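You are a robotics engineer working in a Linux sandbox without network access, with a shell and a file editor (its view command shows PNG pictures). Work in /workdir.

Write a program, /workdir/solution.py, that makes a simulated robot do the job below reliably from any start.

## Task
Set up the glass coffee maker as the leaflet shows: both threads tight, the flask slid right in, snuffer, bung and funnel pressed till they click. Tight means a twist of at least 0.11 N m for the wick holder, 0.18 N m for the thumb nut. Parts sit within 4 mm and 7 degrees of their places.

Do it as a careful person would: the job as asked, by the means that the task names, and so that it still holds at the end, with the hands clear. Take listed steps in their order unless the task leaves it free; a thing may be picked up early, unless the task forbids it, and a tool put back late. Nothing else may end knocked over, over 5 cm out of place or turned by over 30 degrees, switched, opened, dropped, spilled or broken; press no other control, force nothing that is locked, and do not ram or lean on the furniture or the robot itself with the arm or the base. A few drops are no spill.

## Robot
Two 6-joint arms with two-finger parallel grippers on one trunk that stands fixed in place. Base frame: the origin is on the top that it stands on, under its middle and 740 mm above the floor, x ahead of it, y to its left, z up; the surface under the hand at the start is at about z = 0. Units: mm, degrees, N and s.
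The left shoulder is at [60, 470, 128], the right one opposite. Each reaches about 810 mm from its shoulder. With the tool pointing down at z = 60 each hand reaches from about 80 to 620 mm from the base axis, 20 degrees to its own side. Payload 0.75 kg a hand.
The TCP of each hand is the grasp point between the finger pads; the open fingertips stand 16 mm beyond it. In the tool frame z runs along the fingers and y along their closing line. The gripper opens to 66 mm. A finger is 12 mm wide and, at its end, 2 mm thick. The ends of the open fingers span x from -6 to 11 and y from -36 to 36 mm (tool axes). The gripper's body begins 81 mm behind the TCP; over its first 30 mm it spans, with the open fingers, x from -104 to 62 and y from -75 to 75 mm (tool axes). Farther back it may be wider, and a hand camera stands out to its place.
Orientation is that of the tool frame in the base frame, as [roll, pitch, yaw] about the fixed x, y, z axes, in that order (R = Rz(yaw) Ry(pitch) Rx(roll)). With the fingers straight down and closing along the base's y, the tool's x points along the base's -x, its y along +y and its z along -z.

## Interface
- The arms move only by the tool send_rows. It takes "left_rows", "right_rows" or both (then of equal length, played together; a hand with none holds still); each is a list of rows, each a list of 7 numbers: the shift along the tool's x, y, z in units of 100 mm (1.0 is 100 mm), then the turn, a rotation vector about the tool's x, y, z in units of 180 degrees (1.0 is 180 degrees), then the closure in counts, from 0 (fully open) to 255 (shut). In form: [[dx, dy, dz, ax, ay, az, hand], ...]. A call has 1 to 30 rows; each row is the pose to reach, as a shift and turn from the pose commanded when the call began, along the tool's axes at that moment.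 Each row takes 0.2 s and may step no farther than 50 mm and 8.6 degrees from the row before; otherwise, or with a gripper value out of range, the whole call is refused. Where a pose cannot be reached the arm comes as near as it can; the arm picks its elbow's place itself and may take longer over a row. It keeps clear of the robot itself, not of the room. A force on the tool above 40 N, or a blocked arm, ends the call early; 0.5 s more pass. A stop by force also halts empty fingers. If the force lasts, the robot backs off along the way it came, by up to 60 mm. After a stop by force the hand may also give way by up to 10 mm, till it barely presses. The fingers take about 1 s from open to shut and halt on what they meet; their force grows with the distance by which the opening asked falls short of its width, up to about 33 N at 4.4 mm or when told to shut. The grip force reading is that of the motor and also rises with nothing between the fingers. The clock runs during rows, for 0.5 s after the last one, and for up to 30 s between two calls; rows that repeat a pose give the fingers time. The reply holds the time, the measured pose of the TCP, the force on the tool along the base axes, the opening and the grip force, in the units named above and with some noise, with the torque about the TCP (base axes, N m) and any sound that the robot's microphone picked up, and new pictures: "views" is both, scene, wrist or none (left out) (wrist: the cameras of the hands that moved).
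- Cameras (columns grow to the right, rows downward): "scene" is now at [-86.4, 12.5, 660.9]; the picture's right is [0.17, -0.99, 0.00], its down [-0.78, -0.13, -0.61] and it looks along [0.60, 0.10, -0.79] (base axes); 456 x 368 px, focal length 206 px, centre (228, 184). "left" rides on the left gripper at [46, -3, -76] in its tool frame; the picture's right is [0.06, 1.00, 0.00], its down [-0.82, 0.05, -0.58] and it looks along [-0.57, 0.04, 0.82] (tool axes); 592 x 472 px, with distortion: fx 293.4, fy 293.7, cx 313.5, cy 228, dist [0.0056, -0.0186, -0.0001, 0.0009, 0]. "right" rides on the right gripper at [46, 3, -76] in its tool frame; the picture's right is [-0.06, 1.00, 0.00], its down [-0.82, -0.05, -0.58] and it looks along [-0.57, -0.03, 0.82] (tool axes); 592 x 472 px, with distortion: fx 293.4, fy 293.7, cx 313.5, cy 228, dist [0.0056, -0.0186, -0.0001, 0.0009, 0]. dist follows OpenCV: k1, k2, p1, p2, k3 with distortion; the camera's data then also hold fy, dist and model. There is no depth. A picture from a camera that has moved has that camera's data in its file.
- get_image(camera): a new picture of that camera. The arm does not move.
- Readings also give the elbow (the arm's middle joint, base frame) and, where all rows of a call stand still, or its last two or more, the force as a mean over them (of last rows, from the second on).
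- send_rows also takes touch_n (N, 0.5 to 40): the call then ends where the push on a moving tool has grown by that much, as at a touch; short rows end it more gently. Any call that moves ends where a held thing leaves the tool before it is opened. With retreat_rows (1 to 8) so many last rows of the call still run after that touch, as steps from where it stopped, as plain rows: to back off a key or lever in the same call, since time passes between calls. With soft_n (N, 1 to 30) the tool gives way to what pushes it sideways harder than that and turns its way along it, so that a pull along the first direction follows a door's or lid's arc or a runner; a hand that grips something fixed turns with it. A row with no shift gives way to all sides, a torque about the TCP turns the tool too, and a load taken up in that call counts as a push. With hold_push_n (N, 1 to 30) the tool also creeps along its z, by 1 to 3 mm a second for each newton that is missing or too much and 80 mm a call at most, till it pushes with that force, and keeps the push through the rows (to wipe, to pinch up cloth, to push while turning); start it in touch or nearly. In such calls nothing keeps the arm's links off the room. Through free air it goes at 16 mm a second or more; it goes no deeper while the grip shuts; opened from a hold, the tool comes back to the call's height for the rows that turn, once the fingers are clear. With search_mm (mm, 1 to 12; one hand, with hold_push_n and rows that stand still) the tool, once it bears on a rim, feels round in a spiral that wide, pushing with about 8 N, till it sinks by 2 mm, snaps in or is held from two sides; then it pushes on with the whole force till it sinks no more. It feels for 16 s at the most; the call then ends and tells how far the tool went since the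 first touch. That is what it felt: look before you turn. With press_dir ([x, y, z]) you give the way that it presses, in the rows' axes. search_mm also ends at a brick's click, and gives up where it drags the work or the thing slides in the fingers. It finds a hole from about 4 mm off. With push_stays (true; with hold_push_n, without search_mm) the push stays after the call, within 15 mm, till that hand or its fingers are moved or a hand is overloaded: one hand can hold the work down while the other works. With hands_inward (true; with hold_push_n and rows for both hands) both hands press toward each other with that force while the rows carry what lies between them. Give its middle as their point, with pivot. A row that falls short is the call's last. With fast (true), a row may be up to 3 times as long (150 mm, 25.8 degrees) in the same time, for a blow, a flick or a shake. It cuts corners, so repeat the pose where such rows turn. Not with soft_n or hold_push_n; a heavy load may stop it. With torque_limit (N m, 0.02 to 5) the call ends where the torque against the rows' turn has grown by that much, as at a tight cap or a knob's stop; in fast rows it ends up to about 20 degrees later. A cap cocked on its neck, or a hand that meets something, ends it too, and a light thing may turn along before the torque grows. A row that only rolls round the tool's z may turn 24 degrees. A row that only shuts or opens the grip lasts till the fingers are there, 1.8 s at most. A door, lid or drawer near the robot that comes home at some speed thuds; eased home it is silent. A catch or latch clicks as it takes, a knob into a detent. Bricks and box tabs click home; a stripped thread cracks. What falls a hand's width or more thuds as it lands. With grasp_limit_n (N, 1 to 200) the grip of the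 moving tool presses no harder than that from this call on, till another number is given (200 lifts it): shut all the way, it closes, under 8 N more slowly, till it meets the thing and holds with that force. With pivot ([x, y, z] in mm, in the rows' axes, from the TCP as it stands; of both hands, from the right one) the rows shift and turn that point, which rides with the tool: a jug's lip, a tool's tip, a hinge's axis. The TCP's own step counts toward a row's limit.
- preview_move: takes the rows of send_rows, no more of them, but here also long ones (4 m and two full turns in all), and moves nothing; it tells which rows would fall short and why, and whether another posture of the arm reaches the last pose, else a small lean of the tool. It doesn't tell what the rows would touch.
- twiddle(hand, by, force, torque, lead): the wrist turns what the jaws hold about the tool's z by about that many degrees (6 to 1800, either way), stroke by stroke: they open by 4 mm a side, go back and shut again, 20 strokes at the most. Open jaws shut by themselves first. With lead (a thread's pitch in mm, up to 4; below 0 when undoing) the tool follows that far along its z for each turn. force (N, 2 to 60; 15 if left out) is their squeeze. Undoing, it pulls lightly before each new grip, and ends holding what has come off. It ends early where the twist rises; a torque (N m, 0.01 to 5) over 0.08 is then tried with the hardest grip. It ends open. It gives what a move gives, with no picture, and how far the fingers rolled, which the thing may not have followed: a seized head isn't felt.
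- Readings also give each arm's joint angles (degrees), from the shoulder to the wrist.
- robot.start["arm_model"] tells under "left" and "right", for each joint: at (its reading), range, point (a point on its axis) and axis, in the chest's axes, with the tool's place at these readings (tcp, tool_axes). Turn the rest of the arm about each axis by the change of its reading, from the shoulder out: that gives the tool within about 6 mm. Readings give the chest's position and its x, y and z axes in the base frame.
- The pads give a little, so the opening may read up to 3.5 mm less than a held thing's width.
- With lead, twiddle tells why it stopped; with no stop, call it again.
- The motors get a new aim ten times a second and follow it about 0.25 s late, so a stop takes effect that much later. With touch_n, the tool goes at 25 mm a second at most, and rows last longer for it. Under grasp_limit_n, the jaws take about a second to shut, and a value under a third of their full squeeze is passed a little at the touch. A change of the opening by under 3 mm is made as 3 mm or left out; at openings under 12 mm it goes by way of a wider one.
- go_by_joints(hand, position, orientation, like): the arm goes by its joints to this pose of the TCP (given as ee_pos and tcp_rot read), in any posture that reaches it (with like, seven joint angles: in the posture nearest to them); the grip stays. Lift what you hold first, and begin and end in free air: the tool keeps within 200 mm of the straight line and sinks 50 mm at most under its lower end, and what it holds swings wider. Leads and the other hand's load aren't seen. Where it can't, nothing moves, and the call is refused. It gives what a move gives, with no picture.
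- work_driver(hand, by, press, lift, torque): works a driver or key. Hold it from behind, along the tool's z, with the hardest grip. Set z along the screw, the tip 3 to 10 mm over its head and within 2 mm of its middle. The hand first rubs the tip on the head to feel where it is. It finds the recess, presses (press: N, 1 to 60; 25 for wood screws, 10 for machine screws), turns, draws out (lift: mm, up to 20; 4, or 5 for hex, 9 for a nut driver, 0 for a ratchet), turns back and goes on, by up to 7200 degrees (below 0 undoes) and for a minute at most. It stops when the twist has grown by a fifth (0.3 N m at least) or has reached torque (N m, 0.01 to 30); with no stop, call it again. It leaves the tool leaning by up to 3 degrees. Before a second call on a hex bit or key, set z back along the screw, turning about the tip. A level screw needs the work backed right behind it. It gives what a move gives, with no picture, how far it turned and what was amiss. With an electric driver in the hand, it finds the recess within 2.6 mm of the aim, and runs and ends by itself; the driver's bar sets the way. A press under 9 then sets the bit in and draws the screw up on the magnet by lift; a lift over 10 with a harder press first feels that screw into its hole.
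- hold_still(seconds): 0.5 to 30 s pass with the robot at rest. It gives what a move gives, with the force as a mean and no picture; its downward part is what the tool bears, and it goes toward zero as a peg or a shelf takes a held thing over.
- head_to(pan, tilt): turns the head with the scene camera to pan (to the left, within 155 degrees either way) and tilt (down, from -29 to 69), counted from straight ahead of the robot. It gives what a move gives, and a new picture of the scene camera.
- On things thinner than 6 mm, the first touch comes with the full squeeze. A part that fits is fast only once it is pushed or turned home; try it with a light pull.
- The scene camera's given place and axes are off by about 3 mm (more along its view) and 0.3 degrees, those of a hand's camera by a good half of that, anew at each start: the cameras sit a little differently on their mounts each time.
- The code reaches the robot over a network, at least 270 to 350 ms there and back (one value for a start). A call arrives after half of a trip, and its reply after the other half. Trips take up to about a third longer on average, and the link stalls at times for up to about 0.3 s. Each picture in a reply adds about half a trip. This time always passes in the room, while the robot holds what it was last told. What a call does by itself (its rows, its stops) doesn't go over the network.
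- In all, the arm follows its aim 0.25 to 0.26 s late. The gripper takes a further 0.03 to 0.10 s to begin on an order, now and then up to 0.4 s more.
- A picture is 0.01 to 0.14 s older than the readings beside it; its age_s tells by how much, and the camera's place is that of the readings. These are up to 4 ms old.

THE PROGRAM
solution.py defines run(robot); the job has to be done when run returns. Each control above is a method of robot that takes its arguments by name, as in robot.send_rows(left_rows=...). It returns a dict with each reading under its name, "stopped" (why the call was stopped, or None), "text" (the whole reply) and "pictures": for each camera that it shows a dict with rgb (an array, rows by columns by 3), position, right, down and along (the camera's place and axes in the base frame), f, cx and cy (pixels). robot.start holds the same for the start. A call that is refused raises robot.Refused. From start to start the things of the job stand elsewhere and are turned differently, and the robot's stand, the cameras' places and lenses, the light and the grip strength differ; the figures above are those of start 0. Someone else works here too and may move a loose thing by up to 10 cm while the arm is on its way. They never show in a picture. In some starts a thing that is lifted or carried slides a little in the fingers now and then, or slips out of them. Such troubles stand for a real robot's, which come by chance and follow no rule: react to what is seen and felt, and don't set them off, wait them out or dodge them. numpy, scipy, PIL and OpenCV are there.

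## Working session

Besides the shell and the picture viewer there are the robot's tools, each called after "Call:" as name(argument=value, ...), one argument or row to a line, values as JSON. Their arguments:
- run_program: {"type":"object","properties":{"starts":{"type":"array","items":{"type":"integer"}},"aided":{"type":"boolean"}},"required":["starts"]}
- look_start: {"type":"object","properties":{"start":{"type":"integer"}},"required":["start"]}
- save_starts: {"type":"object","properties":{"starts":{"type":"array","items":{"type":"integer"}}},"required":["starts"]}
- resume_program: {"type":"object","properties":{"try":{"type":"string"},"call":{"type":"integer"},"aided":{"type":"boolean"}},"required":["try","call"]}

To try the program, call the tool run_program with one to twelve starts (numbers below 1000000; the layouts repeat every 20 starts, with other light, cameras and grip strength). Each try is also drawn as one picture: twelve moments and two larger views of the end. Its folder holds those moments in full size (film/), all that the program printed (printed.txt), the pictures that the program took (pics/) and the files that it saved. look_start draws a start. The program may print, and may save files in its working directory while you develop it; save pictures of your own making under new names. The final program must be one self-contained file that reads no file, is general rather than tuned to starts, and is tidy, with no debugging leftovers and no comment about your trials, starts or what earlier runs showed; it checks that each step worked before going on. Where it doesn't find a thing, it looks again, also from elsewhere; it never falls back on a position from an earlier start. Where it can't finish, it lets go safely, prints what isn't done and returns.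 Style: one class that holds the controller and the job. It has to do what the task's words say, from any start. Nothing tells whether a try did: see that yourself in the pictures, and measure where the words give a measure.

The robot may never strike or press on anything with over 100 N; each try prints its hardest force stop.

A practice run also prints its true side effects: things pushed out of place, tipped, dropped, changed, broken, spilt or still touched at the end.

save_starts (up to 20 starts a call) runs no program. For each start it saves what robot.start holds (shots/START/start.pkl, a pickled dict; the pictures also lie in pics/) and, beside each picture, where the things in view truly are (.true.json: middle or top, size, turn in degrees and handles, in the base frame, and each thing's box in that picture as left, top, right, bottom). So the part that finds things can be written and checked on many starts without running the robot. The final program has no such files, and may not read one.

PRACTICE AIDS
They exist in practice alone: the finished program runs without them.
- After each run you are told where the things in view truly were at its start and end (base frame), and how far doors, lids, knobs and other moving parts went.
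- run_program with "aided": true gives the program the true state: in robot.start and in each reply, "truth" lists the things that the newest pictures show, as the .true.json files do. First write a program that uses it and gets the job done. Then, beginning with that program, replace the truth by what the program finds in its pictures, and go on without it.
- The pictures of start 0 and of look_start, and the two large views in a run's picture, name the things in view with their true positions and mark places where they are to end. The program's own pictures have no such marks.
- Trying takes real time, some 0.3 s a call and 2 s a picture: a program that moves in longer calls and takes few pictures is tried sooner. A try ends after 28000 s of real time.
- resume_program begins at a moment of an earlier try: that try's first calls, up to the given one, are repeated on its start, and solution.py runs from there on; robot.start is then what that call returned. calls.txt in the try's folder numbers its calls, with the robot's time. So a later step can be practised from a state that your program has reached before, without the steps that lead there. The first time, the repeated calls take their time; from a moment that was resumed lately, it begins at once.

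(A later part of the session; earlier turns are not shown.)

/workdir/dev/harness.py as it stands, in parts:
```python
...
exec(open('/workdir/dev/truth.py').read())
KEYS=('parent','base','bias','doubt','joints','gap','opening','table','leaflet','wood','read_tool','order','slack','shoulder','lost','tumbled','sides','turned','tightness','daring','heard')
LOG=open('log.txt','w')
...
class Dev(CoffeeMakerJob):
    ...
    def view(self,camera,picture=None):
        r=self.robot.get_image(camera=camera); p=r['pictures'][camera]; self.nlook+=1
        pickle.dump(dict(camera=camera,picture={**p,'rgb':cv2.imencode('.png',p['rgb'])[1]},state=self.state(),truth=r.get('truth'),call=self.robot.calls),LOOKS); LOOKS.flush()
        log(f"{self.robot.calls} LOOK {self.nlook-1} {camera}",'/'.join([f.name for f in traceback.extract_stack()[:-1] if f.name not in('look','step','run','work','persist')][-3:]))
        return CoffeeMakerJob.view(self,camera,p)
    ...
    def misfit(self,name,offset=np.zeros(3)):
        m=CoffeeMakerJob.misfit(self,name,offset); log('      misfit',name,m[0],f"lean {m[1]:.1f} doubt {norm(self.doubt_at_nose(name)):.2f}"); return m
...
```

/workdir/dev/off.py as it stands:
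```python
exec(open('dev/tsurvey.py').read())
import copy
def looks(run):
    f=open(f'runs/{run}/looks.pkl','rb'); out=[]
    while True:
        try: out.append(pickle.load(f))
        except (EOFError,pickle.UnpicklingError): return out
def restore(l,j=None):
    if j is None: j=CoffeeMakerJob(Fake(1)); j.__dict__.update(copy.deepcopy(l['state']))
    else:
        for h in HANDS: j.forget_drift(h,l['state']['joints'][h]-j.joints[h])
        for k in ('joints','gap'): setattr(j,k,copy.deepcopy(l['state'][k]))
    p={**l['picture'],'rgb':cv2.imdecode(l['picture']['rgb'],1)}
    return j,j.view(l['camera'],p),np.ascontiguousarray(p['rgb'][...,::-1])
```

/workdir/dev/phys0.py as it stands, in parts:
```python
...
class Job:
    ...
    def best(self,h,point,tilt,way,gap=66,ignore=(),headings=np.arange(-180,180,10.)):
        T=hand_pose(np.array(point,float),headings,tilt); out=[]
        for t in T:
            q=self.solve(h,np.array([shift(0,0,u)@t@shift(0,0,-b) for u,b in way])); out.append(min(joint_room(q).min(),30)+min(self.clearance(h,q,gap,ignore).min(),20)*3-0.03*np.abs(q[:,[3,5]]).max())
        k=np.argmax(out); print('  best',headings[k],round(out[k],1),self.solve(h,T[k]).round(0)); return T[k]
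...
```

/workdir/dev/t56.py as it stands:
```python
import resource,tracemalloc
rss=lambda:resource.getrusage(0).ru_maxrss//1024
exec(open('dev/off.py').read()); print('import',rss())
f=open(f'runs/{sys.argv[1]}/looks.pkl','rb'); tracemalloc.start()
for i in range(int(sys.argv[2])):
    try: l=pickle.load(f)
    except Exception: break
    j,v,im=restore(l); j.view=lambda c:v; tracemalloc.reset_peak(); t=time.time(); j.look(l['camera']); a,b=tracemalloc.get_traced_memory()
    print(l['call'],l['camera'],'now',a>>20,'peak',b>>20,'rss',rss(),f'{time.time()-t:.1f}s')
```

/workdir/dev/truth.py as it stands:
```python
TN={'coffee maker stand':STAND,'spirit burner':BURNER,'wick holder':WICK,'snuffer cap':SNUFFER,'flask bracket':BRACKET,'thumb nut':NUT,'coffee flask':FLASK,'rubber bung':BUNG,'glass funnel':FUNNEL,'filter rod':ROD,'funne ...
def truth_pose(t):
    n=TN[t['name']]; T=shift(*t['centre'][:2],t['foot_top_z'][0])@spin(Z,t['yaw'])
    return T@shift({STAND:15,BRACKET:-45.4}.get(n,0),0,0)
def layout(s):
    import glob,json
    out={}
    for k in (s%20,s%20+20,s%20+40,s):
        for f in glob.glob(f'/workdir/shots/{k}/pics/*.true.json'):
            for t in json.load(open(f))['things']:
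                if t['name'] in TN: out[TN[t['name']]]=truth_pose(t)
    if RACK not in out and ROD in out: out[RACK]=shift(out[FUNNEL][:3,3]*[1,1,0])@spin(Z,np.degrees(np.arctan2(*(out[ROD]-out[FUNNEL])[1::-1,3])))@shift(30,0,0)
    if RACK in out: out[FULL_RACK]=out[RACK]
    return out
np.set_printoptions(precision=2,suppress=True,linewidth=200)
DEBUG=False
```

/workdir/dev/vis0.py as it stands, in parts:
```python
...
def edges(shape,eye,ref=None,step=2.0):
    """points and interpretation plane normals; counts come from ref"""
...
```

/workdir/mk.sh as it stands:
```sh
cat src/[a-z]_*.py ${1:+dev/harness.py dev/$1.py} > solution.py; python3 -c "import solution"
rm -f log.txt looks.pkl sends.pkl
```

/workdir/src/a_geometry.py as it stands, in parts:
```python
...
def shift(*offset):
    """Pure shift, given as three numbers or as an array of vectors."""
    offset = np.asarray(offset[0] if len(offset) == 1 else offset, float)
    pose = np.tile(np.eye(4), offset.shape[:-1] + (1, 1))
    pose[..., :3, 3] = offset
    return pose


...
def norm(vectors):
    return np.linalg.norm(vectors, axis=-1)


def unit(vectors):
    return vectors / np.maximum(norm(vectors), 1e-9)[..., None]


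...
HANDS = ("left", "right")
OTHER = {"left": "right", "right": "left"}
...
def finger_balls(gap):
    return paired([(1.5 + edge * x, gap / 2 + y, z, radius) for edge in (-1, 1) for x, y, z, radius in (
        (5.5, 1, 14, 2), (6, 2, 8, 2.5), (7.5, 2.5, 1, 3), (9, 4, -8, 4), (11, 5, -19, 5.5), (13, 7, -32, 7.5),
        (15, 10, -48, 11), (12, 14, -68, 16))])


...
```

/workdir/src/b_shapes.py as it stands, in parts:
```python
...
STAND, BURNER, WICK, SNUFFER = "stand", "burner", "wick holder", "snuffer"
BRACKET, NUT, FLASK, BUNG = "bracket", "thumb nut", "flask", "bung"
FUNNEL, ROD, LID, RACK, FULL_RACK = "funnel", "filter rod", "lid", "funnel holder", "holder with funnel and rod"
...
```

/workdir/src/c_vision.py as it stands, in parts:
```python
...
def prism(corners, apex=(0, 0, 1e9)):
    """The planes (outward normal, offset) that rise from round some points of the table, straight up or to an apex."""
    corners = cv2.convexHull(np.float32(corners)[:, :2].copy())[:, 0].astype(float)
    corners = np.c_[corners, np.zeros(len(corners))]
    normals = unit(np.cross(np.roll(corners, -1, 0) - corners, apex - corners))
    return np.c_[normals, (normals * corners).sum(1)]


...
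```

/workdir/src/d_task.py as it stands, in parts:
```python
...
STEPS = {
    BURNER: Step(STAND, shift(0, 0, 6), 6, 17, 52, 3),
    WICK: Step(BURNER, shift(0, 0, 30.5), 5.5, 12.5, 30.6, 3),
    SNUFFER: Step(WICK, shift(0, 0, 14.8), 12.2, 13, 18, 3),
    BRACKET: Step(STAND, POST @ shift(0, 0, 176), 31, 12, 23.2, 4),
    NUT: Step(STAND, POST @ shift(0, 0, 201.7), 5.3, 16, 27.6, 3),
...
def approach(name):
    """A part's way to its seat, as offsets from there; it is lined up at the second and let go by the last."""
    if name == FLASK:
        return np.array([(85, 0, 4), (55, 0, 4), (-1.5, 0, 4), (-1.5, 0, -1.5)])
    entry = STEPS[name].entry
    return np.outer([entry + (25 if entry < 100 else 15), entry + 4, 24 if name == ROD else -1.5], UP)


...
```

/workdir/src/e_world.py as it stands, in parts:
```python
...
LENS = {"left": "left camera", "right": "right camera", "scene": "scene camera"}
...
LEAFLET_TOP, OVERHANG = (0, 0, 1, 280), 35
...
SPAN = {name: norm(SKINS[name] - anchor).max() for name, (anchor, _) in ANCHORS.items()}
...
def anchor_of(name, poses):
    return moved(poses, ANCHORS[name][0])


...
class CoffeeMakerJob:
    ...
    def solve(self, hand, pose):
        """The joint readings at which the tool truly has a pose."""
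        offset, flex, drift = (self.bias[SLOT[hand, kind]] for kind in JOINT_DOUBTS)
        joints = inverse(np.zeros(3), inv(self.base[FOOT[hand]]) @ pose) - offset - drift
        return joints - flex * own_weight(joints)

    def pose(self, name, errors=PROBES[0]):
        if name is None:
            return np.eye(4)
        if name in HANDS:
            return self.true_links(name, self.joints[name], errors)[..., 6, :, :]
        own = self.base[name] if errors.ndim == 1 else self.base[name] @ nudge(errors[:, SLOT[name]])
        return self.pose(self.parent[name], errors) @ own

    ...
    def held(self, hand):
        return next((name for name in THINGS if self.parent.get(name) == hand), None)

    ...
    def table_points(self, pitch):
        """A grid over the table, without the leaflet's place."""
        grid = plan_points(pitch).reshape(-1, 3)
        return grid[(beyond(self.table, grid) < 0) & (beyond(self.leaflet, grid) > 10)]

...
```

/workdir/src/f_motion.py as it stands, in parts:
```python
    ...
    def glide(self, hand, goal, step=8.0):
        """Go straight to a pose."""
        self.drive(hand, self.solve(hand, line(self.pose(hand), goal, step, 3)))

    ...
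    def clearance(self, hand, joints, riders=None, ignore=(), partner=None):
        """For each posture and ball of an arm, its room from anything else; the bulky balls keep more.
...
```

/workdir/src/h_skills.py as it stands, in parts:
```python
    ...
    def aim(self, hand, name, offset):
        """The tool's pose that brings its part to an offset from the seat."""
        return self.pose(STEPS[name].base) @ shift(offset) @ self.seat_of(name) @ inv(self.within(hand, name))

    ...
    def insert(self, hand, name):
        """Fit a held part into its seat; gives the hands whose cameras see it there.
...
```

```bash
cd /workdir && python3 - <<'P'
import sys; sys.path.insert(0,'dev'); from ed import sub
sub('a_geometry','''from scipy.spatial.distance import cdist
''','''from scipy.spatial import KDTree
from scipy.spatial.distance import cdist
''')
sub('e_world','''        return (cdist(points[:, :2], others[:, :2]).min(1) < SPAN[name] + 8) & (name in self.tumbled)
''','''        return (KDTree(others[:, :2]).query(points[:, :2])[0] < SPAN[name] + 8) & (name in self.tumbled)
''')
sub('e_world','''        best, slid, clearly = None, 0, 1.15 if view.camera == LENS.get(self.parent[name]) else 1.35
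        for scale in (0, 1, 3) if self.parent[name] in HANDS else (0,):''','''        best, slid = None, 0
        for scale in (0, 1, 3) if view.camera == LENS.get(self.parent[name]) else (0,):''')
sub('e_world','''fit.fit > clearly * best.fit''','''fit.fit > 1.15 * best.fit''')
sub('e_world','''A held part is also sought farther off, and taken to have slid if it fits much better there.''',
 '''Its own hand's camera also seeks a held part farther off; if it fits much better there, it has slid.''')
sub('e_world','''        self.sides = (-560, 560)
''','''        self.sides, self.rear = (-560, 560), ROBOT_REAR
''')
sub('e_world','''LEAFLET_TOP, OVERHANG = (0, 0, 1, 280), 35''','''LEAFLET_TOP, OVERHANG, ROBOT_REAR = (0, 0, 1, 280), 43, -210''')
sub('e_world','''        self.table = prism([(x, y) for x in edges for y in self.sides])
''','''        self.table, self.rear = prism([(x, y) for x in edges for y in self.sides]), min(edges[0], ROBOT_REAR)
''')
sub('f_motion','''        The other arm is taken in the postures given as partner, else as it stands.''',
 '''        Walls may stand beside and behind the table. The other arm is taken in the partner's postures, else as it is.''')
sub('f_motion','''        inside = np.minimum(centres[..., 1] - self.sides[0], self.sides[1] - centres[..., 1]) + OVERHANG + 8
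        room = np.minimum(centres[..., 2], inside) - radii
''','''        x, y, z = np.moveaxis(centres, -1, 0)
        room = np.min([x - self.rear, y - self.sides[0] + OVERHANG, self.sides[1] + OVERHANG - y, z], 0) - radii
''')
sub('g_survey','''        """Look down at a point with a hand, as a rule the nearer one."""
        hand = "left" if point[1] > 10 * self.daring * self.random.normal() else "right"
''','''        """Look down at a point with an empty hand, as a rule the nearer one."""
        hand = "left" if point[1] > 10 * self.daring * self.random.normal() else "right"
        hand = OTHER[hand] if self.held(hand) else hand
''')
sub('g_survey','''        """Points at which to look for a thing: where it was, where the head may see it, then all of the table."""''',
 '''        """Where to look for a thing: where it was, where the head may see it or cannot see, then all of the table."""''')
sub('g_survey','''        sweep = self.table_points(60)
''','''        eye = self.pose(view.camera)[:3, 3]
        rays = [anchor_of(tall, self.pose(tall)) - eye for tall in filter(self.known, (FUNNEL, FLASK, RACK, STAND))]
        spots += [eye - ray * eye[2] / ray[2] for ray in rays]
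        sweep = self.table_points(60)
''')
sub('g_survey','''sorted(sweep, key=lambda spot: norm(spot - (spots or sweep)[0])))''','''sorted(sweep, key=lambda spot: norm(spot - (spots or [sweep.mean(0)])[0])))''')
sub('h_skills','''            if astray:
                self.glide(hand, self.aim(hand, name, gate - 8 * onward))
''','''            if astray:
                self.check_room(hand, name, [gate - 8 * onward, gate])
                self.glide(hand, self.aim(hand, name, gate - 8 * onward))
''')
sub('h_skills','''    def line_up(self''','''    def check_room(self, hand, name, offsets):
        """See that the hand still has room for a part's way in, now that the places of both are known better."""
        joints = self.solve(hand, self.aim(hand, name, np.array(offsets)))
        room = self.clearance(hand, joints, finger_balls(self.gap[hand]), partner=[])
        if room.min() < -3 or self.misfit(name)[1] > 8:
            raise RuntimeError(f"the {name} has to be brought up anew")

    def line_up(self''')
sub('h_skills','''            cameras = self.line_up(hand, name)
''','''            cameras = self.line_up(hand, name)
            self.check_room(hand, name, approach(name)[1:])
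''')
sub('h_skills','''        way = approach(name)
        across = np.cross(unit(way[2] - way[1]), np.cross(self.misfit(name, way[1])[0], unit(way[2] - way[1])))
        self.glide(hand, self.aim(hand, name, way[1] + across + 8 * unit(way[1] - way[2])), 4)
''','''        gate, back = approach(name)[1], unit(approach(name)[1] - approach(name)[2])
        way = self.pose(STEPS[name].base)[:3, :3] @ back * (8 - self.misfit(name, gate)[0] @ back)
        self.glide(hand, shift(way) @ self.pose(hand), 4)
''')
P
sed -i "s/'sides',/'sides','rear',/" dev/harness.py; sh mk.sh m1; python3 dev/t56.py 055_start102 7
W=150 ./lg 055_start104 11 138 "misfit|stand|wick|snuffer|funnel|flask|bung|lid|thumb|bracket|filter|went" | grep -v "inch\|lost" | cut -c1-135 | head -70
```

```text
import 106
4 scene now 12 peak 71 rss 180 1.0s
5 left now 15 peak 259 rss 416 1.8s
6 right now 15 peak 259 rss 423 1.3s
8 left now 21 peak 267 rss 425 4.9s
11 right now 21 peak 267 rss 425 4.9s
13 right now 16 peak 567 rss 733 3.2s
15 right now 16 peak 567 rss 733 2.7s
11 LOOK 4 right <module>/calibrate/peer
 burner ok n42 fit0.81 ev11 chi1 d376 mv[-0.1 -0.7 -0.9 0.1 -0.8 0. ] err[ 3.3 -0.6 0. ] tilt 0.0/0
=== seek funnel holder call 11 t42 wall 89 cpu 16
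=== seek flask call 11 t42 wall 89 cpu 16
=== install burner call 11 t42 wall 89 cpu 16
12 t53 fetch/pick/go_over r n30 p[ 554.9 -162.3 92.6] F[6.4 3.5 0.8] T[-0.04 0.04 -0.06] g66.0
13 t54 fetch/pick/go_over r n3 p[ 555.4 -162.2 92.8] F[2.7 1.5 0.1] T[-0.06 0. 0.01] g66.0
14 LOOK 5 right fetch/pick/confirm
 burner ok n400 fit0.71 ev43 chi4 d169 mv[ 2.5 0.8 2.5 0.1 -1.4 -0.1] err[ 3.6 -0.5 0. ] tilt 0.1/0
15 t62 fetch/pick/glide r n11 p[ 560.7 -158.1 41.5] F[-3.9 -3. -1.2] T[ 0.02 -0.07 -0.02] g66.0
16 LOOK 6 right fetch/pick/confirm
 burner ok n400 fit0.64 ev44 chi3 d123 mv[ 0.5 0.5 0.4 0.2 -1.1 0. ] err[ 3.4 -0.4 0. ] tilt 0.2/0
25 t77 fetch/pick/shut_on/grip r n1 p[ 566.6 -155.1 24.5] F[3.7 2.7 0.4] T[0. 0.06 0.01] g50.9
26 t80 fetch/pick/glide r n9 p[ 566.8 -155.2 64.5] F[ 4.1 2.4 -0.3] T[0.04 0. 0.06] g50.9
27 LOOK 7 right fetch/pick/check_load
 burner ok n349 fit0.55 ev40 chi1 d106 mv[ 2. 0.8 0.7 0.1 -1.2 -0. ] err[ 3.4 0.2 -0.3] tilt 1.4/0
28 t88 install/fetch/set_down r n13 p[495.5 -7.9 72.9] F[ 4.7 5.1 -0.8] T[-0.03 0. 0. ] g50.9
29 t90 set_down/lower/glide r n9 p[494.4 -10.4 34.6] F[-3.8 -5.3 -1.8] T[ 0.05 0. -0.01] g50.9
38 t102 fetch/set_down/lower/press r n4 p[496.2 -6.6 24.3] F[-1.6 -0.3 -1.2] T[ 0. -0.04 -0.05] g50.9
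39 t104 fetch/set_down/lower/grip r n1 p[496.6 -5.9 24.7] F[-0.7 -0.4 -0.5] T[ 0.05 0.01 -0.04] g65.8
40 t107 set_down/lower/glide r n13 p[489.1 -14.1 96.7] F[1. 1.1 0.4] T[ 0.04 -0.01 0.03] g65.8
41 LOOK 8 right fetch/set_down/lower
 burner ok n400 fit0.73 ev45 chi2 d172 mv[ 0.4 0.3 1. 0.4 -0.7 -0. ] err[3.8 1. 0.1] tilt 0.1/0
42 t124 pick/go_over/park r n25 p[ 380.1 -414.8 407. ] F[1.6 0.6 1.4] T[-0.04 0.09 0.01] g65.8
43 t130 fetch/pick/go_over l n27 p[492.8 19.7 87.1] F[-4.5 3.6 -0.9] T[-0.05 -0.03 0.02] g66.0
44 LOOK 9 left fetch/pick/confirm
 burner ok n318 fit0.76 ev46 chi2 d185 mv[-0.4 0.2 0.7 0.5 1. -0.1] err[4.2 0.1 0.1] tilt 0.1/0
45 t136 fetch/pick/glide l n10 p[496.9 7.7 42.3] F[ 4. -4.5 0.3] T[0.06 0.03 0. ] g66.0
46 LOOK 10 left fetch/pick/confirm
 burner ok n386 fit0.77 ev46 chi3 d139 mv[ 0.2 0.2 1.4 0.7 -0.5 -0. ] err[ 4.3 -0.1 0.1] tilt 0.1/0
55 t151 fetch/pick/shut_on/grip l n1 p[493.5 4.1 18.4] F[-3.4 4.2 2.2] T[-0.01 -0.12 0.01] g50.5
56 t154 fetch/pick/glide l n10 p[494.7 3.1 58.4] F[ 5.3 -5.1 -0.5] T[0.01 0.08 0.01] g50.5
57 LOOK 11 left fetch/pick/check_load
 burner ok n347 fit0.68 ev37 chi0 d115 mv[ 0.1 0. 0.6 -0.6 -0.3 -0. ] err[3.4 0.4 1.7] tilt 0.6/0
58 t168 install/fetch/set_down l n30 p[500.3 402. 68.9] F[-0.9 0.2 1.2] T[-0.07 0.02 0.04] g50.5
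59 t170 install/fetch/set_down l n2 p[499.2 402.1 69.3] F[-3.2 1.2 -1.4] T[-0.02 -0.1 0. ] g50.5
60 t172 set_down/lower/glide l n9 p[500. 402. 32.5] F[-3.3 -0.7 -0.8] T[-0.04 -0.08 -0.02] g50.5
69 t184 fetch/set_down/lower/press l n4 p[500.7 400.8 28.5] F[ 2. -0.9 0.7] T[-0.06 0.13 -0.02] g50.5
70 t186 fetch/set_down/lower/grip l n1 p[501.4 400.9 28.2] F[ 1.4 -0.7 -0.6] T[ 0.05 -0.03 0.04] g65.5
71 t189 set_down/lower/glide l n13 p[516.6 410.5 93. ] F[ 4.5 -0.2 -0.5] T[-0.02 -0.02 0. ] g65.5
72 LOOK 12 left fetch/set_down/lower
 burner ok n125 fit0.59 ev40 chi2 d157 mv[ 0. -0. 2.1 0.1 -0.1 -0. ] err[ 5.9 2.1 -7.1] tilt 180.0/19
73 t200 fetch/pick/go_over l n26 p[467. 410.5 80.8] F[ 0.4 1.1 -0.1] T[0. 0.07 0.02] g65.5
74 LOOK 13 left fetch/pick/confirm
 burner ok n224 fit0.47 ev41 chi3 d151 mv[ 1.7 -0.1 1.6 0.2 -0.6 -0. ] err[ 6.1 1.6 -7.2] tilt 179.9/19
75 t206 fetch/pick/glide l n10 p[476.4 399.8 37.9] F[-1.3 0. -0.8] T[ 0.05 -0.02 0.01] g65.5
76 LOOK 14 left fetch/pick/confirm
 burner NO n311 fit0.37 ev31 chi6 d103 mv[-0.9 0.8 -1. 0.8 -0.7 -0.1] err[ 5.9 1.4 -7.3] tilt 179.9/19
!!! the burner is not where it was ['step', 'install', 'fetch', 'pick', 'confirm']
77 t211 withdraw/press l n4 p[476.7 399.6 38.3] F[ 0.9 -0.6 -0.6] T[0.09 0.01 0.04] g65.5
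78 t213 withdraw/glide l n9 p[467.1 406.5 67.6] F[0.1 0.4 0.7] T[ 0. 0.05 -0.01] g65.5
=== install burner call 78 t213 wall 363 cpu 58
79 t220 seek/haunts/park l n30 p[379.1 331.6 359.2] F[ 4.3 -2.1 4. ] T[0. 0.07 0.08] g65.5
80 t223 seek/haunts/park l n10 p[343.2 304.6 404.9] F[-1.6 0.4 -2.1] T[ 0.04 0.05 -0.01] g65.5
81 LOOK 15 scene install/seek/haunts
82 t233 seek/overlook/peer l n24 p[508.6 424.3 205.2] F[-2.9 0.5 -2.3] T[-0.04 -0.06 0. ] g65.5
83 LOOK 16 left seek/overlook/peer
 burner ok n195 fit0.78 ev31 chi0 d290 mv[-0.1 -0.1 0.1 -0.1 0. -0. ] err[4.3 0.5 0.7] tilt 18.9/19
84 t244 seek/overlook/peer l n20 p[492.6 395.8 109.9] F[-1.3 0.6 -0.6] T[ 0.04 -0.07 0.02] g65.5
85 LOOK 17 left seek/overlook/peer
 burner ok n137 fit0.78 ev40 chi0 d169 mv[-0. -0.1 1.5 0.4 0.2 0. ] err[ 4.5 -0.6 -11.7] tilt 173.1/19
86 t259 fetch/pick/go_over l n22 p[510.5 412.8 83.2] F[-1.8 -0.1 -1.2] T[ 0.07 -0.06 0.05] g65.5
87 LOOK 18 left fetch/pick/confirm
 burner ok n130 fit0.54 ev42 chi14 d150 mv[-1.9 1.1 -1.3 0.1 -0.2 0.4] err[ 4.7 -0.4 -12.1] tilt 173.0/19
88 t265 fetch/pick/glide l n11 p[501.9 403.7 35.2] F[-4. -0.3 -0.3] T[-0.08 -0.13 -0.01] g65.5
89 LOOK 19 left fetch/pick/confirm
 burner NO n186 fit0.41 ev40 chi2 d104 mv[-0.3 0.5 0.1 -0.6 -0.5 -0. ] err[ 4.6 -0.3 -13.5] tilt 172.9/19
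!!! the burner is not where it was ['step', 'install', 'fetch', 'pick', 'confirm']
90 t268 withdraw/press l n4 p[502.3 403.6 35.6] F[-2.6 0. -0.8] T[-0.06 -0.09 0.01] g65.5
91 t271 withdraw/glide l n9 p[509.3 410.1 68.4] F[-2.9 -0.1 -1.4] T[-0.02 -0.05 0. ] g65.5
```

```bash
cd /workdir; ls; wc -l src/*.py; cat mk.sh
```

```text
dev
lg
mk.sh
mkp.sh
old
pics
rs
runs
shots
sl
solution.py
src
start0
t11out
tab.py
   239 src/a_geometry.py
   181 src/b_shapes.py
   198 src/c_vision.py
   109 src/d_task.py
   452 src/e_world.py
   272 src/f_motion.py
    88 src/g_survey.py
   525 src/h_skills.py
     4 src/z_run.py
  2068 total
cat src/[a-z]_*.py ${1:+dev/harness.py dev/$1.py} > solution.py; python3 -c "import solution"
rm -f log.txt looks.pkl sends.pkl
```

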